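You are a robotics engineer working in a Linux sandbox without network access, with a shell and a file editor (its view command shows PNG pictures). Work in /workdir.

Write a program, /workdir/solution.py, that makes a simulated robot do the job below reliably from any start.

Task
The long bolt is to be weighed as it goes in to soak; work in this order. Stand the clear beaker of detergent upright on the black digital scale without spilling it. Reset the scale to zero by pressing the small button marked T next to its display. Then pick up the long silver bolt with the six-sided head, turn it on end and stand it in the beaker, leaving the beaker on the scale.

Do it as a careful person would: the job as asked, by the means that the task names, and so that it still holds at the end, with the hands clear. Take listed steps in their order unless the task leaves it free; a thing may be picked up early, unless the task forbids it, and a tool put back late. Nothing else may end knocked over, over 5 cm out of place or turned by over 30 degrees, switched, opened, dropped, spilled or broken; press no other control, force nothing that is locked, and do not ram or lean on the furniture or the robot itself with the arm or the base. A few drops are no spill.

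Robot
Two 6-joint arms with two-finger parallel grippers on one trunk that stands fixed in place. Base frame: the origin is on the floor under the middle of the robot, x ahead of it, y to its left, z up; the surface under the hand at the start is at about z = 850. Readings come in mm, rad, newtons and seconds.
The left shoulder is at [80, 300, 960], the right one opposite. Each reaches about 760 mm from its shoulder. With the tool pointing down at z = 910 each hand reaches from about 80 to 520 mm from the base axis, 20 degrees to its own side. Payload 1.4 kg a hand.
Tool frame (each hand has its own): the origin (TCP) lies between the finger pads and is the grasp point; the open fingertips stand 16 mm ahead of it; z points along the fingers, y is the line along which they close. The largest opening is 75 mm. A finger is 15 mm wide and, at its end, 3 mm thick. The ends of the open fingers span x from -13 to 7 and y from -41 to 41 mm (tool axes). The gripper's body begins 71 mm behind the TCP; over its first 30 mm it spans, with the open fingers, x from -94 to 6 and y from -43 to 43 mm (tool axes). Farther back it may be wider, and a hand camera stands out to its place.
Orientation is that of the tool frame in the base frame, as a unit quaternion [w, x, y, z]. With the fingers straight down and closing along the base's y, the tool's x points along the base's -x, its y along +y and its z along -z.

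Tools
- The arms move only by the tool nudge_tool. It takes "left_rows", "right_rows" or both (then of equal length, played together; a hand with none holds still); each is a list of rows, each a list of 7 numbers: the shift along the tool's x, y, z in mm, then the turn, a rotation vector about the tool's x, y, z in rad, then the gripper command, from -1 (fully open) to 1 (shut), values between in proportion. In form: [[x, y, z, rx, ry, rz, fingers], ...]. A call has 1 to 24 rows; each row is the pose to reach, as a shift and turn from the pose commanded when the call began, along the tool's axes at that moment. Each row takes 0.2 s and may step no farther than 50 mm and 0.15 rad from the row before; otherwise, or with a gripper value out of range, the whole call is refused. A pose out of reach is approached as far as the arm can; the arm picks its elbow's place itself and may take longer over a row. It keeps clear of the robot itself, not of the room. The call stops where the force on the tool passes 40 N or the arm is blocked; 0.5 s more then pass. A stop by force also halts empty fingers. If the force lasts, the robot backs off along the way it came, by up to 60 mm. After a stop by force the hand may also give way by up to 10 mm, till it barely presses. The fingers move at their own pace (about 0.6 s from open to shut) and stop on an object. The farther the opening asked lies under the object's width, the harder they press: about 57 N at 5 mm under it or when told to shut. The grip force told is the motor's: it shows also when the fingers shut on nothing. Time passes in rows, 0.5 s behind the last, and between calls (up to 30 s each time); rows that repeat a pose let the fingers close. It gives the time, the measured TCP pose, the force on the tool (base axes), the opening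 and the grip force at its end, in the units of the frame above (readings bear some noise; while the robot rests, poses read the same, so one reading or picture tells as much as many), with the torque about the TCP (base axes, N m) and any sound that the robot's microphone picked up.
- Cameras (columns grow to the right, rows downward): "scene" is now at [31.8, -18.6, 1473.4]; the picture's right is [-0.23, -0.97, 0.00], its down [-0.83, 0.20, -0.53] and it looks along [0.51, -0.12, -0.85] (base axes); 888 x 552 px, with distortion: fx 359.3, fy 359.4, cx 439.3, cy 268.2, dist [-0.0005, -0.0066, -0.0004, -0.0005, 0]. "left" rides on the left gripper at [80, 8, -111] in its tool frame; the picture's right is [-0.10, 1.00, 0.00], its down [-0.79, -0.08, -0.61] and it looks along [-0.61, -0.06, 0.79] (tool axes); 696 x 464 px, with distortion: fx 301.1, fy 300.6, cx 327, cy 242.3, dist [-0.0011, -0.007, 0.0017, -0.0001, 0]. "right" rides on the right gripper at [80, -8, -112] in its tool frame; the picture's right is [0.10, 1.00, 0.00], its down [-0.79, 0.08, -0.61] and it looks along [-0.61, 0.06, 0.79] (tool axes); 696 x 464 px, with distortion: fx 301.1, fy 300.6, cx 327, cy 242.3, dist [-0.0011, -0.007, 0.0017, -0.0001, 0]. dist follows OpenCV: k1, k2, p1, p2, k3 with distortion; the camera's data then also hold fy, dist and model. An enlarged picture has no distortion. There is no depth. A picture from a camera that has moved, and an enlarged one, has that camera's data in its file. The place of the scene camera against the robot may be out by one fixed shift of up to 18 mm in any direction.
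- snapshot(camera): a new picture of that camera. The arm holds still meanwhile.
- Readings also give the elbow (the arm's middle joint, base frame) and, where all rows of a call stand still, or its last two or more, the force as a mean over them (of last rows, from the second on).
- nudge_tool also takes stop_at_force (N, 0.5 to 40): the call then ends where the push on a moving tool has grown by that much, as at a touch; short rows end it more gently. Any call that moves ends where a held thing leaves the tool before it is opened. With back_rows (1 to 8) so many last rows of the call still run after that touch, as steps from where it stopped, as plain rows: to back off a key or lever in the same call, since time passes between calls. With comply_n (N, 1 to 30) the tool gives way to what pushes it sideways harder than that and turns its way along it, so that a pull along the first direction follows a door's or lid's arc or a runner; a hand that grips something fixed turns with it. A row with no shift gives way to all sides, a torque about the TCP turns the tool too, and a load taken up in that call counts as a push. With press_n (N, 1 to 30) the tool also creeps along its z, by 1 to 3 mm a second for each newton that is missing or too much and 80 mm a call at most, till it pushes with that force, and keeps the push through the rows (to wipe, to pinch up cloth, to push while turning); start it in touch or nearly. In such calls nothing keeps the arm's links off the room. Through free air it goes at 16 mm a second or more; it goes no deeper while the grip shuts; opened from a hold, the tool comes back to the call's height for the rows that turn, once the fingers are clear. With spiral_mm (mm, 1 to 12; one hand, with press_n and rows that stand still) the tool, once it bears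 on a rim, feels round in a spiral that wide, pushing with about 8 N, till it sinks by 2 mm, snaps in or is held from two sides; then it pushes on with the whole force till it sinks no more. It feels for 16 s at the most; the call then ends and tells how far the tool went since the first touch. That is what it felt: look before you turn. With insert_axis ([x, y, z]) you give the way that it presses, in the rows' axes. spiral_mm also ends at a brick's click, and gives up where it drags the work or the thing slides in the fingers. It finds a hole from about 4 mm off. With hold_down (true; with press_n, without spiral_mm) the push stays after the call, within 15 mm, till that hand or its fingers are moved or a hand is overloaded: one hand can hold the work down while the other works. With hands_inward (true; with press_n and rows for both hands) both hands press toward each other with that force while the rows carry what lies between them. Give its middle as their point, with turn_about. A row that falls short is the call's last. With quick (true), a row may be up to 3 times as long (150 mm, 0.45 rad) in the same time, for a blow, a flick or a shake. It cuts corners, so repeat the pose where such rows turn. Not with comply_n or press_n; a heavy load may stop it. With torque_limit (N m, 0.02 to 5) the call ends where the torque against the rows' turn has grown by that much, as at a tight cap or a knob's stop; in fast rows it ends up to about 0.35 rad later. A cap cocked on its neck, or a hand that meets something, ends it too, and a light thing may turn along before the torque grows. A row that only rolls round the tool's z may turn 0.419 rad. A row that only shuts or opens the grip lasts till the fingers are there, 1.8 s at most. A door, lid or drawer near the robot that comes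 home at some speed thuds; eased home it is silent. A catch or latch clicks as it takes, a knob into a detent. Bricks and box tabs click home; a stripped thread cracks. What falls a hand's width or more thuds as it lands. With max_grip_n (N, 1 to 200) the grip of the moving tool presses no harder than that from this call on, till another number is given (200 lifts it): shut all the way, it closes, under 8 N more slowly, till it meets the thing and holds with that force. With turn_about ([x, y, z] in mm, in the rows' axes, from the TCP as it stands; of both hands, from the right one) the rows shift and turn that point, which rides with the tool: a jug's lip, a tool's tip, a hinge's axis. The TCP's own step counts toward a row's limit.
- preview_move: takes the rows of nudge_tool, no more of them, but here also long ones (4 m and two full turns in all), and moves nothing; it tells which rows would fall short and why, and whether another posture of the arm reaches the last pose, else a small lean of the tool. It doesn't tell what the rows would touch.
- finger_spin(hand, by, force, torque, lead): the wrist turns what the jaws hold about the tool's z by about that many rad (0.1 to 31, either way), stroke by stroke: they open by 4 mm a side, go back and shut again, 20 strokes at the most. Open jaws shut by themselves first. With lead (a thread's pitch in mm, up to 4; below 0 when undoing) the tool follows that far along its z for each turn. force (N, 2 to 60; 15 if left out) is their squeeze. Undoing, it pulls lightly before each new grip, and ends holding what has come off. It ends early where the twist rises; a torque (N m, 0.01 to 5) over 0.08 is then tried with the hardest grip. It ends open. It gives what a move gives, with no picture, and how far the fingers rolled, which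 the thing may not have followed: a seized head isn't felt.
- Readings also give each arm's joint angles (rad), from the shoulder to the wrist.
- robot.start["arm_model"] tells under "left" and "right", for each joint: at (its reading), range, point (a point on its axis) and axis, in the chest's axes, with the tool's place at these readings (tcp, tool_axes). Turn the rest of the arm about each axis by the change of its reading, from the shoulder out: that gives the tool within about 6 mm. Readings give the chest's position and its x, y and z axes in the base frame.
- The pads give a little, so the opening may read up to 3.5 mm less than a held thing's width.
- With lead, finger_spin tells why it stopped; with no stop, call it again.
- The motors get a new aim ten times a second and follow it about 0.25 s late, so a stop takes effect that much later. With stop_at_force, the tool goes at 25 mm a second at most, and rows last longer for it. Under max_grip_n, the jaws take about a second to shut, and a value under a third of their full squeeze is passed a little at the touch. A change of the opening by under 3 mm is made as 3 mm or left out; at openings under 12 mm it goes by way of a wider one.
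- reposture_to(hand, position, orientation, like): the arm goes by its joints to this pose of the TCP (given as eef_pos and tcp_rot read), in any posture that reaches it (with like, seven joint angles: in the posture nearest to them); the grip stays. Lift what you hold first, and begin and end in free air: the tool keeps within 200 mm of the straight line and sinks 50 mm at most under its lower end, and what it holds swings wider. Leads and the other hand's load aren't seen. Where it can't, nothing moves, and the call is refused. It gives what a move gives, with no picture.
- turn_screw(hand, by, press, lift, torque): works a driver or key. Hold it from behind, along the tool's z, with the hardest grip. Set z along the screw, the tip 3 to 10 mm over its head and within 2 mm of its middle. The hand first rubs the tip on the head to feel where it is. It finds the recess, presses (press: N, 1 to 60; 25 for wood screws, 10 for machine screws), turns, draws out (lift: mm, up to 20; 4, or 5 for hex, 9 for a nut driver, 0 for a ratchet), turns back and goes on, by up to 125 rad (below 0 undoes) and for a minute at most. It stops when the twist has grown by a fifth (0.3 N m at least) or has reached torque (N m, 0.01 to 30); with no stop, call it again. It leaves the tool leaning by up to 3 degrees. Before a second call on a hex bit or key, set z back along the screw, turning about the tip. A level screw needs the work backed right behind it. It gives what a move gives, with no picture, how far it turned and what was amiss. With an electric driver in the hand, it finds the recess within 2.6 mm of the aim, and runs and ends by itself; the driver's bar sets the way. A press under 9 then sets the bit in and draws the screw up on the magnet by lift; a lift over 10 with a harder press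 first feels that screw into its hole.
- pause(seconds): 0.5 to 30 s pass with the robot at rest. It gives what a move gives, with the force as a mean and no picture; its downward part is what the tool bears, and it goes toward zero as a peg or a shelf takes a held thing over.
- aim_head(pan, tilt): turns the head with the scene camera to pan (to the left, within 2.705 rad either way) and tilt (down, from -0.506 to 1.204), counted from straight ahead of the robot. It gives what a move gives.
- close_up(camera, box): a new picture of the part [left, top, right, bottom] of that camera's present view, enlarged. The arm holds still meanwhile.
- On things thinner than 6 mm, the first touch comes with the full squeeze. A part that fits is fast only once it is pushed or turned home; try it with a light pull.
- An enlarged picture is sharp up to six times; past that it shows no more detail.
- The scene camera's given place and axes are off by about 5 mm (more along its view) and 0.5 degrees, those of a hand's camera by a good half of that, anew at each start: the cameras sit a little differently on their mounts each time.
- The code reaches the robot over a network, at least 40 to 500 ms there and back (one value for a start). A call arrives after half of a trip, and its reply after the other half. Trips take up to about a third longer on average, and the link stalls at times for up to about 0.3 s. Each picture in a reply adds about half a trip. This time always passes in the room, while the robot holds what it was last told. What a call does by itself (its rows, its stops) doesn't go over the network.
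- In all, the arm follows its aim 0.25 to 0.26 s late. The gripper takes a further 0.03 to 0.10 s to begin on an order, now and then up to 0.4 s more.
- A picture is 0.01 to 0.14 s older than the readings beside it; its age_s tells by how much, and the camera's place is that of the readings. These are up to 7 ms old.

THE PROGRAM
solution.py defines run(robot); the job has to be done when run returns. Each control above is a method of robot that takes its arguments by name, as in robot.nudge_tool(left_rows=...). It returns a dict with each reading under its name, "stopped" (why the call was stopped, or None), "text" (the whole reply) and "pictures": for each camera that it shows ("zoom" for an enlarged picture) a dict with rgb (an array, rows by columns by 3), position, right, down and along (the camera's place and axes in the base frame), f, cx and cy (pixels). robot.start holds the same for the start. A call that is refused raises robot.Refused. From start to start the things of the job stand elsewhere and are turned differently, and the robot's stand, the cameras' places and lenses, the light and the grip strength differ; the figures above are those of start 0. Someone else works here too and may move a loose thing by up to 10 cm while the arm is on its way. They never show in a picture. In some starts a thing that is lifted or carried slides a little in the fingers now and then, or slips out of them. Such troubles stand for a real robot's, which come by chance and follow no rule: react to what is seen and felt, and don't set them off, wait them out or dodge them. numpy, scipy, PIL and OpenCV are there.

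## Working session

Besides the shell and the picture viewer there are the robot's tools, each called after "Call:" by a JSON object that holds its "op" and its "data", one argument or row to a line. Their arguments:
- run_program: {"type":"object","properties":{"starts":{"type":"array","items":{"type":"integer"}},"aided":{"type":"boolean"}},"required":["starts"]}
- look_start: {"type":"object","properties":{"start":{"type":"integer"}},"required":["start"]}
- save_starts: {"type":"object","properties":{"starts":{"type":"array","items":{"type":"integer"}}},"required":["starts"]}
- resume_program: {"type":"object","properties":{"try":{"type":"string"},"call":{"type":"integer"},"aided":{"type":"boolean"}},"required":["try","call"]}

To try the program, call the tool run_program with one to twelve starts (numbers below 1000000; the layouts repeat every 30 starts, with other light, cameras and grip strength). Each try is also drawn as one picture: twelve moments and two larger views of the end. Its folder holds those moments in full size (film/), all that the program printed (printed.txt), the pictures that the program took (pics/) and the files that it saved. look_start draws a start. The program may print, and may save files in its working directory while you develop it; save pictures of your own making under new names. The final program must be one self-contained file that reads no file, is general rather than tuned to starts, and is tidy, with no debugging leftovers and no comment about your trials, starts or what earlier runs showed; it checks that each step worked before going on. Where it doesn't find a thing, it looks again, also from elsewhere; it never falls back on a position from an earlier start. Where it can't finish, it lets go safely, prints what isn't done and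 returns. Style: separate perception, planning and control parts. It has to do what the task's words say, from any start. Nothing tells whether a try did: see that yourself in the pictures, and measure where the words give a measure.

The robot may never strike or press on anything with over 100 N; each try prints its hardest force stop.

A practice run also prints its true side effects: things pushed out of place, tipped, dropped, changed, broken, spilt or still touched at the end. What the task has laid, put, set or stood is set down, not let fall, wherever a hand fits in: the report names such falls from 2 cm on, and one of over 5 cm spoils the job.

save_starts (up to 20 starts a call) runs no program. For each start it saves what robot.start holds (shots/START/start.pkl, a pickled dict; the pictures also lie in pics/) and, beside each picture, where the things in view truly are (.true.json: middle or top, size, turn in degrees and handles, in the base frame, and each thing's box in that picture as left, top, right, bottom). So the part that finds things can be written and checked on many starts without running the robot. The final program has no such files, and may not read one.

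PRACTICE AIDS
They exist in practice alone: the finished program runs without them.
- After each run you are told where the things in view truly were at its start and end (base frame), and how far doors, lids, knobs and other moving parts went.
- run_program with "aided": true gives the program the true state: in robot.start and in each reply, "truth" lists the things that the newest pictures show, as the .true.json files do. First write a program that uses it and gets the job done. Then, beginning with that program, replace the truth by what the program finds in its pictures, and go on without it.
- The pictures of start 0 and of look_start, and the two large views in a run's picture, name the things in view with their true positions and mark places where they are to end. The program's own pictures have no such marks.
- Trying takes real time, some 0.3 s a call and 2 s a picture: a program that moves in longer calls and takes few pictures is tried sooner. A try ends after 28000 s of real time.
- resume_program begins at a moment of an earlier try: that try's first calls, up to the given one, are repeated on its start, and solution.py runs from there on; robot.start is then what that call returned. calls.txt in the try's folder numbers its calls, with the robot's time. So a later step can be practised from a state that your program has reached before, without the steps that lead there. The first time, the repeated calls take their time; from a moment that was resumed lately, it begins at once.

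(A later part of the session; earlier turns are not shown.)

Call:
{"op": "run_program", "data": {
  "starts": [327,312,305,306,307,308,309,322,325,326]
}}

```text
start 327: the program ran to its end; ended at 224 s after 164 calls; force stops 0; side effects: none; picture: runs/021_start327/film.png
truly, at the start (base frame, mm): cup of bath detergent middle [450.0, 244.0, 897.0], turned -51.0 degrees; small digital scale pan top [728.0, 20.0, 868.0], turned -90.0 degrees; small digital scale tare button middle [624.0, -35.0, 869.0], slid to -0.0 (shut 0.0, open 2.0); long hex bolt middle [394.0, -123.0, 856.0], turned 174.0 degrees; face gear middle [555.0, -310.0, 857.0], turned -90.0 degrees; scorched armature middle [470.0, -500.0, 871.0], turned -90.0 degrees; grease brush middle [395.0, -520.0, 858.0], turned -90.0 degrees; new armature middle [545.0, -500.0, 871.0], turned -90.0 degrees; ball bearing started in its seat middle [675.0, -350.0, 872.0], slid to 0.0 (shut 0.0, open 6.0); motor end shield middle [675.0, -350.0, 860.0], turned -90.0 degrees; fuse test key middle [671.0, -556.0, 880.0], slid to -0.0 (shut 0.0, open 2.0); cartridge fuse middle [660.0, -639.0, 855.0], turned -90.0 degrees; crank gear in the case middle [714.0, 456.0, 917.0], turned to -0.0 degrees (shut 0.0, open 360.0); small digital scale middle [710.0, 20.0, 859.0], turned -90.0 degrees
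truly, at the end (base frame, mm): cup of bath detergent middle [707.0, 12.0, 915.0], turned -80.0 degrees; small digital scale pan top [728.0, 20.0, 868.0], turned -90.0 degrees; small digital scale tare button middle [624.0, -35.0, 869.0], slid to -0.0 (shut 0.0, open 2.0); long hex bolt middle [707.0, 10.0, 934.0], turned -149.0 degrees; scorched armature middle [470.0, -500.0, 871.0], turned -90.0 degrees; grease brush middle [395.0, -520.0, 858.0], turned -90.0 degrees; new armature middle [545.0, -500.0, 871.0], turned -90.0 degrees; face gear middle [555.0, -310.0, 857.0], turned -90.0 degrees; crank gear in the case middle [714.0, 456.0, 917.0], turned to -0.0 degrees (shut 0.0, open 360.0); ball bearing started in its seat middle [675.0, -350.0, 872.0], slid to 0.0 (shut 0.0, open 6.0); fuse test key middle [671.0, -556.0, 880.0], slid to -0.0 (shut 0.0, open 2.0); motor end shield middle [675.0, -350.0, 860.0], turned -90.0 degrees; vice jaw middle [360.0, -800.0, 920.0], slid to 0.0 (shut 0.0, open 80.0)
truly, parts that move: small digital scale tare button slides from 0 (shut) to 2 (open) mm: -0 at the start, -0 to 0.8 on the way, -0 at the end; ball bearing started in its seat slides from 0 (shut) to 6 (open) mm: 0 at the start, 0 to 0 on the way, 0 at the end; fuse test key slides from 0 (shut) to 2 (open) mm: -0 at the start, -0 to -0 on the way, -0 at the end; crank gear in the case turns from 0 (shut) to 360 (open) degrees: -0 at the start, -0 to -0 on the way, -0 at the end; press ram slides from 0 (shut) to 32 (open) mm: 0 at the start, 0 to 0 on the way, 0 at the end; armature tester switch turns from -9 (shut) to 9 (open) degrees: -9 at the start, -9 to -9 on the way, -9 at the end; vice jaw slides from 0 (shut) to 80 (open) mm: 0 at the start, 0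 to 0 on the way, 0 at the end; hammer armature turns from 0 (shut) to 360 (open) degrees: -0 at the start, -0 to -0 on the way, -0 at the end
Looking again: the bolt is no longer where it was.

start 312: the program ran to its end; ended at 324 s after 224 calls; force stops 0; side effects: detergent cup tipped; spilled 56 ml or g; scorched armature was pushed out of place; detergent cup was dropped, not set down; something was spilt; cup of bath detergent was let fall 19 cm into its place; picture: runs/021_start312/film.png
truly, at the start (base frame, mm): cup of bath detergent middle [563.0, 130.0, 897.0], turned 94.0 degrees; small digital scale pan top [728.0, -80.0, 868.0], turned -90.0 degrees; small digital scale tare button middle [624.0, -135.0, 869.0], slid to -0.0 (shut 0.0, open 2.0); long hex bolt middle [524.0, -101.0, 856.0], turned -123.0 degrees; face gear middle [555.0, -410.0, 857.0], turned -90.0 degrees; scorched armature middle [470.0, -600.0, 871.0], turned -90.0 degrees; crank gear in the case middle [714.0, 356.0, 917.0], turned to -0.0 degrees (shut 0.0, open 360.0); grease brush middle [395.0, -620.0, 858.0], turned -90.0 degrees; new armature middle [545.0, -600.0, 871.0], turned -90.0 degrees; hammer gear case middle [770.0, 256.0, 894.0], turned -67.0 degrees; hammer plug middle [687.0, 516.0, 866.0], turned -60.0 degrees; small digital scale middle [710.0, -80.0, 859.0], turned -90.0 degrees; hammer armature middle [796.0, 409.0, 893.0], turned to -0.0 degrees (shut 0.0, open 360.0); fuse test key middle [671.0, -656.0, 880.0], slid to -0.0 (shut 0.0, open 2.0)
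truly, at the end (base frame, mm): cup of bath detergent middle [466.0, -518.0, 883.0], turned -24.0 degrees; small digital scale pan top [728.0, -80.0, 868.0], turned -90.0 degrees; small digital scale tare button middle [624.0, -135.0, 869.0], slid to -0.0 (shut 0.0, open 2.0); long hex bolt middle [524.0, -101.0, 856.0], turned -123.0 degrees; face gear middle [555.0, -410.0, 857.0], turned -90.0 degrees; scorched armature middle [499.0, -605.0, 872.0], turned -99.0 degrees; grease brush middle [393.0, -620.0, 858.0], turned -85.0 degrees; new armature middle [545.0, -600.0, 871.0], turned -90.0 degrees; crank gear in the case middle [714.0, 356.0, 917.0], turned to -0.0 degrees (shut 0.0, open 360.0); ball bearing started in its seat middle [675.0, -450.0, 872.0], slid to 0.0 (shut 0.0, open 6.0); motor end shield middle [675.0, -450.0, 860.0], turned -90.0 degrees; hammer plug middle [687.0, 516.0, 866.0], turned -60.0 degrees
truly, parts that move: small digital scale tare button slides from 0 (shut) to 2 (open) mm: -0 at the start, -0 to -0 on the way, -0 at the end; crank gear in the case turns from 0 (shut) to 360 (open) degrees: -0 at the start, -0 to -0 on the way, -0 at the end; hammer armature turns from 0 (shut) to 360 (open) degrees: -0 at the start, -0 to -0 on the way, -0 at the end; fuse test key slides from 0 (shut) to 2 (open) mm: -0 at the start, -0 to -0 on the way, -0 at the end; press ram slides from 0 (shut) to 32 (open) mm: 0 at the start, 0 to 0 on the way, 0 at the end; ball bearing started in its seat slides from 0 (shut) to 6 (open) mm: 0 at the start, 0 to 0 on the way, 0 at the end; vice jaw slides from 0 (shut) to 80 (open) mm: 0 at the start, 0 to 0 on the way, 0 at the end; armature tester switch turns from -9 (shut) to 9 (open) degrees: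 -9 at the start, -9 to -9 on the way, -9 at the end
Looking again: the beaker has left the fingers.
Looking again: the beaker has been moved.
Looking again: the fingers missed the beaker.
Looking again: the fingers missed the beaker.
Looking again: the beaker has been moved.
Looking again: the beaker has been moved.
Looking again: the fingers missed the beaker.
Looking again: the beaker has been moved.
Looking again: the fingers missed the beaker.
Looking again: the beaker has been moved.
Looking again: the beaker has been moved.
Looking again: the fingers missed the beaker.
Not done: standing the beaker on the scale, zeroing the scale, standing the bolt in the beaker.

start 305: the program ran to its end; ended at 239 s after 194 calls; force stops 0; side effects: none; picture: runs/021_start305/film.png
truly, at the start (base frame, mm): cup of bath detergent middle [505.0, 232.0, 897.0], turned -43.0 degrees; small digital scale pan top [728.0, 20.0, 868.0], turned -90.0 degrees; small digital scale tare button middle [624.0, -35.0, 869.0], slid to -0.0 (shut 0.0, open 2.0); long hex bolt middle [436.0, -120.0, 856.0], turned -178.0 degrees; face gear middle [555.0, -310.0, 857.0], turned -90.0 degrees; scorched armature middle [470.0, -500.0, 871.0], turned -90.0 degrees; grease brush middle [395.0, -520.0, 858.0], turned -90.0 degrees; new armature middle [545.0, -500.0, 871.0], turned -90.0 degrees; ball bearing started in its seat middle [675.0, -350.0, 872.0], slid to 0.0 (shut 0.0, open 6.0); motor end shield middle [675.0, -350.0, 860.0], turned -90.0 degrees; fuse test key middle [671.0, -556.0, 880.0], slid to -0.0 (shut 0.0, open 2.0); cartridge fuse middle [660.0, -639.0, 855.0], turned -90.0 degrees; crank gear in the case middle [714.0, 456.0, 917.0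], turned to -0.0 degrees (shut 0.0, open 360.0); small digital scale middle [710.0, 20.0, 859.0], turned -90.0 degrees; cartridge fuse middle [690.0, -639.0, 855.0], turned -90.0 degrees
truly, at the end (base frame, mm): cup of bath detergent middle [714.0, 28.0, 915.0], turned -57.0 degrees; small digital scale pan top [728.0, 20.0, 868.0], turned -90.0 degrees; small digital scale tare button middle [624.0, -35.0, 869.0], slid to -0.0 (shut 0.0, open 2.0); long hex bolt middle [710.0, 21.0, 927.0], turned 18.0 degrees; scorched armature middle [470.0, -500.0, 871.0], turned -90.0 degrees; grease brush middle [395.0, -520.0, 858.0], turned -90.0 degrees; new armature middle [545.0, -500.0, 871.0], turned -90.0 degrees; face gear middle [555.0, -310.0, 857.0], turned -90.0 degrees; crank gear in the case middle [714.0, 456.0, 917.0], turned to -0.0 degrees (shut 0.0, open 360.0); ball bearing started in its seat middle [675.0, -350.0, 872.0], slid to 0.0 (shut 0.0, open 6.0); fuse test key middle [671.0, -556.0, 880.0], slid to -0.0 (shut 0.0, open 2.0); motor end shield middle [675.0, -350.0, 860.0], turned -90.0 degrees; hammer gear case middle [770.0, 356.0, 894.0], turned -67.0 degrees
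truly, parts that move: small digital scale tare button slides from 0 (shut) to 2 (open) mm: -0 at the start, -0 to 1.4 on the way, -0 at the end; ball bearing started in its seat slides from 0 (shut) to 6 (open) mm: 0 at the start, 0 to 0 on the way, 0 at the end; fuse test key slides from 0 (shut) to 2 (open) mm: -0 at the start, -0 to -0 on the way, -0 at the end; crank gear in the case turns from 0 (shut) to 360 (open) degrees: -0 at the start, -0 to -0 on the way, -0 at the end; press ram slides from 0 (shut) to 32 (open) mm: 0 at the start, 0 to 0 on the way, 0 at the end; armature tester switch turns from -9 (shut) to 9 (open) degrees: -9 at the start, -9 to -9 on the way, -9 at the end; vice jaw slides from 0 (shut) to 80 (open) mm: 0 at the start, 0 to 0 on the way, 0 at the end; hammer armature turns from 0 (shut) to 360 (open) degrees: -0 at the start, -0 to -0 on the way, -0 at the end
Looking again: the bolt is no longer where it was.

start 306: the program ran to its end; ended at 285 s after 240 calls; force stops 0; side effects: none; picture: runs/021_start306/film.png
truly, at the start (base frame, mm): cup of bath detergent middle [414.0, 158.0, 897.0], turned 79.0 degrees; small digital scale pan top [678.0, 20.0, 868.0], turned -90.0 degrees; small digital scale tare button middle [574.0, -35.0, 869.0], slid to -0.0 (shut 0.0, open 2.0); long hex bolt middle [468.0, -81.0, 856.0], turned 105.0 degrees; face gear middle [505.0, -310.0, 857.0], turned -90.0 degrees; scorched armature middle [420.0, -500.0, 871.0], turned -90.0 degrees; new armature middle [495.0, -500.0, 871.0], turned -90.0 degrees; ball bearing started in its seat middle [625.0, -350.0, 872.0], slid to 0.0 (shut 0.0, open 6.0); motor end shield middle [625.0, -350.0, 860.0], turned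 -90.0 degrees; grease brush middle [345.0, -520.0, 858.0], turned -90.0 degrees; crank gear in the case middle [664.0, 456.0, 917.0], turned to -0.0 degrees (shut 0.0, open 360.0); hammer gear case middle [720.0, 356.0, 894.0], turned -67.0 degrees; fuse test key middle [621.0, -556.0, 880.0], slid to -0.0 (shut 0.0, open 2.0); small digital scale middle [660.0, 20.0, 859.0], turned -90.0 degrees; hammer plug middle [637.0, 616.0, 866.0], turned -60.0 degrees; hammer armature middle [746.0, 509.0, 893.0], turned to -0.0 degrees (shut 0.0, open 360.0)
truly, at the end (base frame, mm): cup of bath detergent middle [665.0, 7.0, 915.0], turned 63.0 degrees; small digital scale pan top [678.0, 20.0, 868.0], turned -90.0 degrees; small digital scale tare button middle [574.0, -35.0, 869.0], slid to -0.0 (shut 0.0, open 2.0); long hex bolt middle [661.0, 6.0, 927.0], turned 36.0 degrees; scorched armature middle [420.0, -500.0, 871.0], turned -90.0 degrees; new armature middle [495.0, -500.0, 871.0], turned -90.0 degrees; grease brush middle [345.0, -520.0, 858.0], turned -90.0 degrees; face gear middle [505.0, -310.0, 857.0], turned -90.0 degrees; crank gear in the case middle [664.0, 456.0, 917.0], turned to -0.0 degrees (shut 0.0, open 360.0); ball bearing started in its seat middle [625.0, -350.0, 872.0], slid to 0.0 (shut 0.0, open 6.0); fuse test key middle [621.0, -556.0, 880.0], slid to -0.0 (shut 0.0, open 2.0); motor end shield middle [625.0, -350.0, 860.0], turned -90.0 degrees; hammer gear case middle [720.0, 356.0, 894.0], turned -67.0 degrees; hammer plug middle [637.0, 616.0, 866.0], turned -60.0 degrees; cartridge fuse middle [610.0, -639.0, 855.0], turned -90.0 degrees; vice jaw middle [310.0, -800.0, 920.0], slid to 0.0 (shut 0.0, open 80.0)
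truly, parts that move: small digital scale tare button slides from 0 (shut) to 2 (open) mm: -0 at the start, -0 to 0.5 on the way, -0 at the end; ball bearing started in its seat slides from 0 (shut) to 6 (open) mm: 0 at the start, 0 to 0 on the way, 0 at the end; crank gear in the case turns from 0 (shut) to 360 (open) degrees: -0 at the start, -0 to -0 on the way, -0 at the end; fuse test key slides from 0 (shut) to 2 (open) mm: -0 at the start, -0 to -0 on the way, -0 at the end; hammer armature turns from 0 (shut) to 360 (open) degrees: -0 at the start, -0 to -0 on the way, -0 at the end; armature tester switch turns from -9 (shut) to 9 (open) degrees: -9 at the start, -9 to -9 on the way, -9 at the end; press ram slides from 0 (shut) to 32 (open) mm: 0 at the start, 0 to 0 on the way, 0 at the end; press lever turns from 0 (shut) to 140 (open) degrees: -0 at the start, -0 to -0 on the way, -0 at the end
Looking again: stopped in row 4 (right hand): the held thing left the tool; the commanded pose is now the measured one.
Looking again: the beaker does not stand on the pan.

start 307: the program ran to its end; ended at 215 s after 187 calls; force stops 0; side effects: none; picture: runs/021_start307/film.png
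truly, at the start (base frame, mm): cup of bath detergent middle [461.0, 230.0, 897.0], turned -113.0 degrees; small digital scale pan top [678.0, -30.0, 868.0], turned -90.0 degrees; small digital scale tare button middle [574.0, -85.0, 869.0], slid to -0.0 (shut 0.0, open 2.0); long hex bolt middle [527.0, -153.0, 856.0], turned 178.0 degrees; face gear middle [505.0, -360.0, 857.0], turned -90.0 degrees; ball bearing started in its seat middle [625.0, -400.0, 872.0], slid to 0.0 (shut 0.0, open 6.0); motor end shield middle [625.0, -400.0, 860.0], turned -90.0 degrees; scorched armature middle [420.0, -550.0, 871.0], turned -90.0 degrees; new armature middle [495.0, -550.0, 871.0], turned -90.0 degrees; grease brush middle [345.0, -570.0, 858.0], turned -90.0 degrees; crank gear in the case middle [664.0, 406.0, 917.0], turned to -0.0 degrees (shut 0.0, open 360.0); small digital scale middle [660.0, -30.0, 859.0], turned -90.0 degrees; fuse test key middle [621.0, -606.0, 880.0], slid to -0.0 (shut 0.0, open 2.0); hammer gear case middle [720.0, 306.0, 894.0], turned -67.0 degrees; hammer plug middle [637.0, 566.0, 866.0], turned -60.0 degrees; press ram middle [790.0, -320.0, 1042.0], slid to 0.0 (shut 0.0, open 32.0)
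truly, at the end (base frame, mm): cup of bath detergent middle [677.0, -33.0, 915.0], turned -139.0 degrees; small digital scale pan top [678.0, -30.0, 868.0], turned -90.0 degrees; small digital scale tare button middle [574.0, -85.0, 869.0], slid to -0.0 (shut 0.0, open 2.0); long hex bolt middle [670.0, -37.0, 927.0], turned 6.0 degrees; scorched armature middle [420.0, -550.0, 871.0], turned -90.0 degrees; face gear middle [505.0, -360.0, 857.0], turned -90.0 degrees; grease brush middle [345.0, -570.0, 858.0], turned -90.0 degrees; new armature middle [495.0, -550.0, 871.0], turned -90.0 degrees; crank gear in the case middle [664.0, 406.0, 917.0], turned to -0.0 degrees (shut 0.0, open 360.0); ball bearing started in its seat middle [625.0, -400.0, 872.0], slid to 0.0 (shut 0.0, open 6.0); motor end shield middle [625.0, -400.0, 860.0], turned -90.0 degrees; hammer plug middle [637.0, 566.0, 866.0], turned -60.0 degrees; hammer gear case middle [720.0, 306.0, 894.0], turned -67.0 degrees; fuse test key middle [621.0, -606.0, 880.0], slid to -0.0 (shut 0.0, open 2.0); hammer armature middle [746.0, 459.0, 893.0], turned to -0.0 degrees (shut 0.0, open 360.0); press ram middle [790.0, -320.0, 1042.0], slid to 0.0 (shut 0.0, open 32.0)
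truly, parts that move: small digital scale tare button slides from 0 (shut) to 2 (open) mm: -0 at the start, -0 to 1 on the way, -0 at the end; ball bearing started in its seat slides from 0 (shut) to 6 (open) mm: 0 at the start, 0 to 0 on the way, 0 at the end; crank gear in the case turns from 0 (shut) to 360 (open) degrees: -0 at the start, -0 to -0 on the way, -0 at the end; fuse test key slides from 0 (shut) to 2 (open) mm: -0 at the start, -0 to -0 on the way, -0 at the end; press ram slides from 0 (shut) to 32 (open) mm: 0 at the start, 0 to 0 on the way, 0 at the end; armature tester switch turns from -9 (shut) to 9 (open) degrees: -9 at the start, -9 to -9 on the way, -9 at the end; hammer armature turns from 0 (shut) to 360 (open) degrees: -0 at the start, -0 to -0 on the way, -0 at the end; press lever turns from 0 (shut) to 140 (open) degrees: -0 at the start, -0 to -0 on the way, -0 at the end

start 308: the program ran to its end; ended at 185 s after 141 calls; force stops 0; side effects: none; picture: runs/021_start308/film.png
truly, at the start (base frame, mm): cup of bath detergent middle [428.0, 170.0, 897.0], turned 35.0 degrees; small digital scale pan top [678.0, -30.0, 868.0], turned -90.0 degrees; small digital scale tare button middle [574.0, -85.0, 869.0], slid to -0.0 (shut 0.0, open 2.0); long hex bolt middle [537.0, -236.0, 856.0], turned 96.0 degrees; face gear middle [505.0, -360.0, 857.0], turned -90.0 degrees; motor end shield middle [625.0, -400.0, 860.0], turned -90.0 degrees; scorched armature middle [420.0, -550.0, 871.0], turned -90.0 degrees; new armature middle [495.0, -550.0, 871.0], turned -90.0 degrees; grease brush middle [345.0, -570.0, 858.0], turned -90.0 degrees; hammer gear case middle [720.0, 306.0, 894.0], turned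 -67.0 degrees; hammer plug middle [637.0, 566.0, 866.0], turned -60.0 degrees; small digital scale middle [660.0, -30.0, 859.0], turned -90.0 degrees; fuse test key middle [621.0, -606.0, 880.0], slid to -0.0 (shut 0.0, open 2.0); hammer armature middle [746.0, 459.0, 893.0], turned to -0.0 degrees (shut 0.0, open 360.0); press ram middle [790.0, -320.0, 1042.0], slid to 0.0 (shut 0.0, open 32.0); armature tester switch middle [729.0, -594.0, 885.0], turned to -9.0 degrees (shut -9.0, open 9.0)
truly, at the end (base frame, mm): cup of bath detergent middle [681.0, -24.0, 915.0], turned 37.0 degrees; small digital scale pan top [678.0, -30.0, 868.0], turned -90.0 degrees; small digital scale tare button middle [574.0, -85.0, 869.0], slid to -0.0 (shut 0.0, open 2.0); long hex bolt middle [675.0, -23.0, 927.0], turned 20.0 degrees; scorched armature middle [420.0, -550.0, 871.0], turned -90.0 degrees; face gear middle [505.0, -360.0, 857.0], turned -90.0 degrees; new armature middle [495.0, -550.0, 871.0], turned -90.0 degrees; grease brush middle [345.0, -570.0, 858.0], turned -90.0 degrees; crank gear in the case middle [664.0, 406.0, 917.0], turned to -0.0 degrees (shut 0.0, open 360.0); ball bearing started in its seat middle [625.0, -400.0, 872.0], slid to 0.0 (shut 0.0, open 6.0); motor end shield middle [625.0, -400.0, 860.0], turned -90.0 degrees; hammer plug middle [637.0, 566.0, 866.0], turned -60.0 degrees; hammer gear case middle [720.0, 306.0, 894.0], turned -67.0 degrees; fuse test key middle [621.0, -606.0, 880.0], slid to -0.0 (shut 0.0, open 2.0); press ram middle [790.0, -320.0, 1042.0], slid to 0.0 (shut 0.0, open 32.0); hammer armature middle [746.0, 459.0, 893.0], turned to -0.0 degrees (shut 0.0, open 360.0)
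truly, parts that move: small digital scale tare button slides from 0 (shut) to 2 (open) mm: -0 at the start, -0 to 1 on the way, -0 at the end; fuse test key slides from 0 (shut) to 2 (open) mm: -0 at the start, -0 to -0 on the way, -0 at the end; hammer armature turns from 0 (shut) to 360 (open) degrees: -0 at the start, -0 to -0 on the way, -0 at the end; press ram slides from 0 (shut) to 32 (open) mm: 0 at the start, 0 to 0 on the way, 0 at the end; armature tester switch turns from -9 (shut) to 9 (open) degrees: -9 at the start, -9 to -9 on the way, -9 at the end; ball bearing started in its seat slides from 0 (shut) to 6 (open) mm: 0 at the start, 0 to 0 on the way, 0 at the end; crank gear in the case turns from 0 (shut) to 360 (open) degrees: -0 at the start, -0 to -0 on the way, -0 at the end; bit case lid turns from 0 (shut) to 170 (open) degrees: -0 at the start, -0 to -0 on the way, -0 at the end

start 309: the program ran to its end; ended at 186 s after 127 calls; force stops 0; side effects: none; picture: runs/021_start309/film.png
truly, at the start (base frame, mm): cup of bath detergent middle [486.0, 102.0, 897.0], turned -8.0 degrees; small digital scale pan top [678.0, -80.0, 868.0], turned -90.0 degrees; small digital scale tare button middle [574.0, -135.0, 869.0], slid to -0.0 (shut 0.0, open 2.0); long hex bolt middle [479.0, -271.0, 856.0], turned 120.0 degrees; face gear middle [505.0, -410.0, 857.0], turned -90.0 degrees; crank gear in the case middle [664.0, 356.0, 917.0], turned to -0.0 degrees (shut 0.0, open 360.0); scorched armature middle [420.0, -600.0, 871.0], turned -90.0 degrees; hammer gear case middle [720.0, 256.0, 894.0], turned -67.0 degrees; new armature middle [495.0, -600.0, 871.0], turned -90.0 degrees; hammer plug middle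 [637.0, 516.0, 866.0], turned -60.0 degrees; grease brush middle [345.0, -620.0, 858.0], turned -90.0 degrees; small digital scale middle [660.0, -80.0, 859.0], turned -90.0 degrees; hammer armature middle [746.0, 409.0, 893.0], turned to -0.0 degrees (shut 0.0, open 360.0); fuse test key middle [621.0, -656.0, 880.0], slid to -0.0 (shut 0.0, open 2.0); press ram middle [790.0, -370.0, 1042.0], slid to 0.0 (shut 0.0, open 32.0); flange screw middle [842.0, 294.0, 856.0], turned 94.0 degrees
truly, at the end (base frame, mm): cup of bath detergent middle [673.0, -75.0, 915.0], turned -30.0 degrees; small digital scale pan top [678.0, -80.0, 868.0], turned -90.0 degrees; small digital scale tare button middle [574.0, -135.0, 869.0], slid to -0.0 (shut 0.0, open 2.0); long hex bolt middle [690.0, -72.0, 932.0], turned -169.0 degrees; face gear middle [505.0, -410.0, 857.0], turned -90.0 degrees; scorched armature middle [420.0, -600.0, 871.0], turned -90.0 degrees; new armature middle [495.0, -600.0, 871.0], turned -90.0 degrees; grease brush middle [345.0, -620.0, 858.0], turned -90.0 degrees; crank gear in the case middle [664.0, 356.0, 917.0], turned to -0.0 degrees (shut 0.0, open 360.0); ball bearing started in its seat middle [625.0, -450.0, 872.0], slid to 0.0 (shut 0.0, open 6.0); motor end shield middle [625.0, -450.0, 860.0], turned -90.0 degrees; hammer plug middle [637.0, 516.0, 866.0], turned -60.0 degrees; hammer gear case middle [720.0, 256.0, 894.0], turned -67.0 degrees; press ram middle [790.0, -370.0, 1042.0], slid to 0.0 (shut 0.0, open 32.0); hammer armature middle [746.0, 409.0, 893.0], turned to -0.0 degrees (shut 0.0, open 360.0)
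truly, parts that move: small digital scale tare button slides from 0 (shut) to 2 (open) mm: -0 at the start, -0 to 1.6 on the way, -0 at the end; crank gear in the case turns from 0 (shut) to 360 (open) degrees: -0 at the start, -0 to -0 on the way, -0 at the end; hammer armature turns from 0 (shut) to 360 (open) degrees: -0 at the start, -0 to -0 on the way, -0 at the end; fuse test key slides from 0 (shut) to 2 (open) mm: -0 at the start, -0 to -0 on the way, -0 at the end; press ram slides from 0 (shut) to 32 (open) mm: 0 at the start, 0 to 0 on the way, 0 at the end; ball bearing started in its seat slides from 0 (shut) to 6 (open) mm: 0 at the start, 0 to 0 on the way, 0 at the end; bit case lid turns from 0 (shut) to 170 (open) degrees: -0 at the start, -0 to -0 on the way, -0 at the end; press lever turns from 0 (shut) to 140 (open) degrees: -0 at the start, -0 to -0 on the way, -0 at the end

start 322: the program ran to its end; ended at 259 s after 178 calls; force stops 0; side effects: none; picture: runs/021_start322/film.png
truly, at the start (base frame, mm): cup of bath detergent middle [465.0, 228.0, 897.0], turned 169.0 degrees; small digital scale pan top [678.0, -30.0, 868.0], turned -90.0 degrees; small digital scale tare button middle [574.0, -85.0, 869.0], slid to -0.0 (shut 0.0, open 2.0); long hex bolt middle [498.0, -191.0, 856.0], turned 56.0 degrees; face gear middle [505.0, -360.0, 857.0], turned -90.0 degrees; motor end shield middle [625.0, -400.0, 860.0], turned -90.0 degrees; scorched armature middle [420.0, -550.0, 871.0], turned -90.0 degrees; new armature middle [495.0, -550.0, 871.0], turned -90.0 degrees; grease brush middle [345.0, -570.0, 858.0], turned -90.0 degrees; crank gear in the case middle [664.0, 406.0, 917.0], turned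 to -0.0 degrees (shut 0.0, open 360.0); small digital scale middle [660.0, -30.0, 859.0], turned -90.0 degrees; hammer gear case middle [720.0, 306.0, 894.0], turned -67.0 degrees; hammer plug middle [637.0, 566.0, 866.0], turned -60.0 degrees; press ram middle [790.0, -320.0, 1042.0], slid to 0.0 (shut 0.0, open 32.0); armature tester switch middle [729.0, -594.0, 885.0], turned to -9.0 degrees (shut -9.0, open 9.0)
truly, at the end (base frame, mm): cup of bath detergent middle [683.0, -26.0, 915.0], turned 140.0 degrees; small digital scale pan top [678.0, -30.0, 868.0], turned -90.0 degrees; small digital scale tare button middle [574.0, -85.0, 869.0], slid to -0.0 (shut 0.0, open 2.0); long hex bolt middle [677.0, -27.0, 926.0], turned 22.0 degrees; scorched armature middle [420.0, -550.0, 871.0], turned -90.0 degrees; face gear middle [505.0, -360.0, 857.0], turned -90.0 degrees; new armature middle [495.0, -550.0, 871.0], turned -90.0 degrees; grease brush middle [345.0, -570.0, 858.0], turned -90.0 degrees; crank gear in the case middle [664.0, 406.0, 917.0], turned to -0.0 degrees (shut 0.0, open 360.0); ball bearing started in its seat middle [625.0, -400.0, 872.0], slid to 0.0 (shut 0.0, open 6.0); motor end shield middle [625.0, -400.0, 860.0], turned -90.0 degrees; fuse test key middle [621.0, -606.0, 880.0], slid to -0.0 (shut 0.0, open 2.0); hammer plug middle [637.0, 566.0, 866.0], turned -60.0 degrees; hammer gear case middle [720.0, 306.0, 894.0], turned -67.0 degrees; press ram middle [790.0, -320.0, 1042.0], slid to 0.0 (shut 0.0, open 32.0); hammer armature middle [746.0, 459.0, 893.0], turned to -0.0 degrees (shut 0.0, open 360.0)
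truly, parts that move: small digital scale tare button slides from 0 (shut) to 2 (open) mm: -0 at the start, -0 to 1.1 on the way, -0 at the end; crank gear in the case turns from 0 (shut) to 360 (open) degrees: -0 at the start, -0 to -0 on the way, -0 at the end; press ram slides from 0 (shut) to 32 (open) mm: 0 at the start, 0 to 0 on the way, 0 at the end; armature tester switch turns from -9 (shut) to 9 (open) degrees: -9 at the start, -9 to -9 on the way, -9 at the end; hammer armature turns from 0 (shut) to 360 (open) degrees: -0 at the start, -0 to -0 on the way, -0 at the end; ball bearing started in its seat slides from 0 (shut) to 6 (open) mm: 0 at the start, 0 to 0 on the way, 0 at the end; fuse test key slides from 0 (shut) to 2 (open) mm: -0 at the start, -0 to -0 on the way, -0 at the end; press lever turns from 0 (shut) to 140 (open) degrees: -0 at the start, -0 to -0 on the way, -0 at the end

start 325: the program ran to its end; ended at 290 s after 187 calls; force stops 0; side effects: none; picture: runs/021_start325/film.png
truly, at the start (base frame, mm): cup of bath detergent middle [517.0, 214.0, 897.0], turned 64.0 degrees; small digital scale pan top [728.0, 20.0, 868.0], turned -90.0 degrees; small digital scale tare button middle [624.0, -35.0, 869.0], slid to -0.0 (shut 0.0, open 2.0); long hex bolt middle [559.0, -210.0, 856.0], turned -159.0 degrees; face gear middle [555.0, -310.0, 857.0], turned -90.0 degrees; scorched armature middle [470.0, -500.0, 871.0], turned -90.0 degrees; grease brush middle [395.0, -520.0, 858.0], turned -90.0 degrees; new armature middle [545.0, -500.0, 871.0], turned -90.0 degrees; ball bearing started in its seat middle [675.0, -350.0, 872.0], slid to 0.0 (shut 0.0, open 6.0); motor end shield middle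 [675.0, -350.0, 860.0], turned -90.0 degrees; fuse test key middle [671.0, -556.0, 880.0], slid to -0.0 (shut 0.0, open 2.0); cartridge fuse middle [660.0, -639.0, 855.0], turned -90.0 degrees; crank gear in the case middle [714.0, 456.0, 917.0], turned to -0.0 degrees (shut 0.0, open 360.0); cartridge fuse middle [690.0, -639.0, 855.0], turned -90.0 degrees; small digital scale middle [710.0, 20.0, 859.0], turned -90.0 degrees
truly, at the end (base frame, mm): cup of bath detergent middle [724.0, 23.0, 915.0], turned 51.0 degrees; small digital scale pan top [728.0, 20.0, 868.0], turned -90.0 degrees; small digital scale tare button middle [624.0, -35.0, 869.0], slid to -0.0 (shut 0.0, open 2.0); long hex bolt middle [718.0, 23.0, 927.0], turned -16.0 degrees; scorched armature middle [470.0, -500.0, 871.0], turned -90.0 degrees; grease brush middle [395.0, -520.0, 858.0], turned -90.0 degrees; new armature middle [545.0, -500.0, 871.0], turned -90.0 degrees; face gear middle [555.0, -310.0, 857.0], turned -90.0 degrees; crank gear in the case middle [714.0, 456.0, 917.0], turned to -0.0 degrees (shut 0.0, open 360.0); ball bearing started in its seat middle [675.0, -350.0, 872.0], slid to 0.0 (shut 0.0, open 6.0); motor end shield middle [675.0, -350.0, 860.0], turned -90.0 degrees; fuse test key middle [671.0, -556.0, 880.0], slid to -0.0 (shut 0.0, open 2.0)
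truly, parts that move: small digital scale tare button slides from 0 (shut) to 2 (open) mm: -0 at the start, -0 to 0.8 on the way, -0 at the end; ball bearing started in its seat slides from 0 (shut) to 6 (open) mm: 0 at the start, 0 to 0 on the way, 0 at the end; fuse test key slides from 0 (shut) to 2 (open) mm: -0 at the start, -0 to -0 on the way, -0 at the end; crank gear in the case turns from 0 (shut) to 360 (open) degrees: -0 at the start, -0 to -0 on the way, -0 at the end; press ram slides from 0 (shut) to 32 (open) mm: 0 at the start, 0 to 0 on the way, 0 at the end; armature tester switch turns from -9 (shut) to 9 (open) degrees: -9 at the start, -9 to -9 on the way, -9 at the end; vice jaw slides from 0 (shut) to 80 (open) mm: 0 at the start, 0 to 0 on the way, 0 at the end; hammer armature turns from 0 (shut) to 360 (open) degrees: -0 at the start, -0 to -0 on the way, -0 at the end

start 326: the program ran to its end; ended at 243 s after 202 calls; force stops 0; side effects: none; picture: runs/021_start326/film.png
truly, at the start (base frame, mm): cup of bath detergent middle [468.0, 228.0, 897.0], turned -163.0 degrees; small digital scale pan top [678.0, -30.0, 868.0], turned -90.0 degrees; small digital scale tare button middle [574.0, -85.0, 869.0], slid to -0.0 (shut 0.0, open 2.0); long hex bolt middle [445.0, -108.0, 856.0], turned 153.0 degrees; face gear middle [505.0, -360.0, 857.0], turned -90.0 degrees; ball bearing started in its seat middle [625.0, -400.0, 872.0], slid to 0.0 (shut 0.0, open 6.0); scorched armature middle [420.0, -550.0, 871.0], turned -90.0 degrees; motor end shield middle [625.0, -400.0, 860.0], turned -90.0 degrees; new armature middle [495.0, -550.0, 871.0], turned -90.0 degrees; grease brush middle [345.0, -570.0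, 858.0], turned -90.0 degrees; crank gear in the case middle [664.0, 406.0, 917.0], turned to -0.0 degrees (shut 0.0, open 360.0); small digital scale middle [660.0, -30.0, 859.0], turned -90.0 degrees; fuse test key middle [621.0, -606.0, 880.0], slid to -0.0 (shut 0.0, open 2.0); hammer gear case middle [720.0, 306.0, 894.0], turned -67.0 degrees; hammer plug middle [637.0, 566.0, 866.0], turned -60.0 degrees; press ram middle [790.0, -320.0, 1042.0], slid to 0.0 (shut 0.0, open 32.0)
truly, at the end (base frame, mm): cup of bath detergent middle [681.0, -35.0, 915.0], turned -170.0 degrees; small digital scale pan top [678.0, -30.0, 868.0], turned -90.0 degrees; small digital scale tare button middle [574.0, -85.0, 869.0], slid to -0.0 (shut 0.0, open 2.0); long hex bolt middle [685.0, -35.0, 927.0], turned -151.0 degrees; scorched armature middle [420.0, -550.0, 871.0], turned -90.0 degrees; face gear middle [505.0, -360.0, 857.0], turned -90.0 degrees; new armature middle [495.0, -550.0, 871.0], turned -90.0 degrees; grease brush middle [345.0, -570.0, 858.0], turned -90.0 degrees; crank gear in the case middle [664.0, 406.0, 917.0], turned to -0.0 degrees (shut 0.0, open 360.0); ball bearing started in its seat middle [625.0, -400.0, 872.0], slid to 0.0 (shut 0.0, open 6.0); motor end shield middle [625.0, -400.0, 860.0], turned -90.0 degrees; fuse test key middle [621.0, -606.0, 880.0], slid to -0.0 (shut 0.0, open 2.0); hammer plug middle [637.0, 566.0, 866.0], turned -60.0 degrees; hammer gear case middle [720.0, 306.0, 894.0], turned -67.0 degrees; press ram middle [790.0, -320.0, 1042.0], slid to 0.0 (shut 0.0, open 32.0)
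truly, parts that move: small digital scale tare button slides from 0 (shut) to 2 (open) mm: -0 at the start, -0 to 0.3 on the way, -0 at the end; ball bearing started in its seat slides from 0 (shut) to 6 (open) mm: 0 at the start, 0 to 0 on the way, 0 at the end; crank gear in the case turns from 0 (shut) to 360 (open) degrees: -0 at the start, -0 to -0 on the way, -0 at the end; fuse test key slides from 0 (shut) to 2 (open) mm: -0 at the start, -0 to -0 on the way, -0 at the end; press ram slides from 0 (shut) to 32 (open) mm: 0 at the start, 0 to 0 on the way, 0 at the end; armature tester switch turns from -9 (shut) to 9 (open) degrees: -9 at the start, -9 to -9 on the way, -9 at the end; hammer armature turns from 0 (shut) to 360 (open) degrees: -0 at the start, -0 to -0 on the way, -0 at the end; press lever turns from 0 (shut) to 140 (open) degrees: -0 at the start, -0 to -0 on the way, -0 at the end
Looking again: the beaker has left the fingers.
Looking again: stopped in row 10 (left hand): the held thing left the tool; the commanded pose is now the measured one.
Looking again: stopped in row 7 (right hand): the held thing left the tool; the commanded pose is now the measured one.
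```

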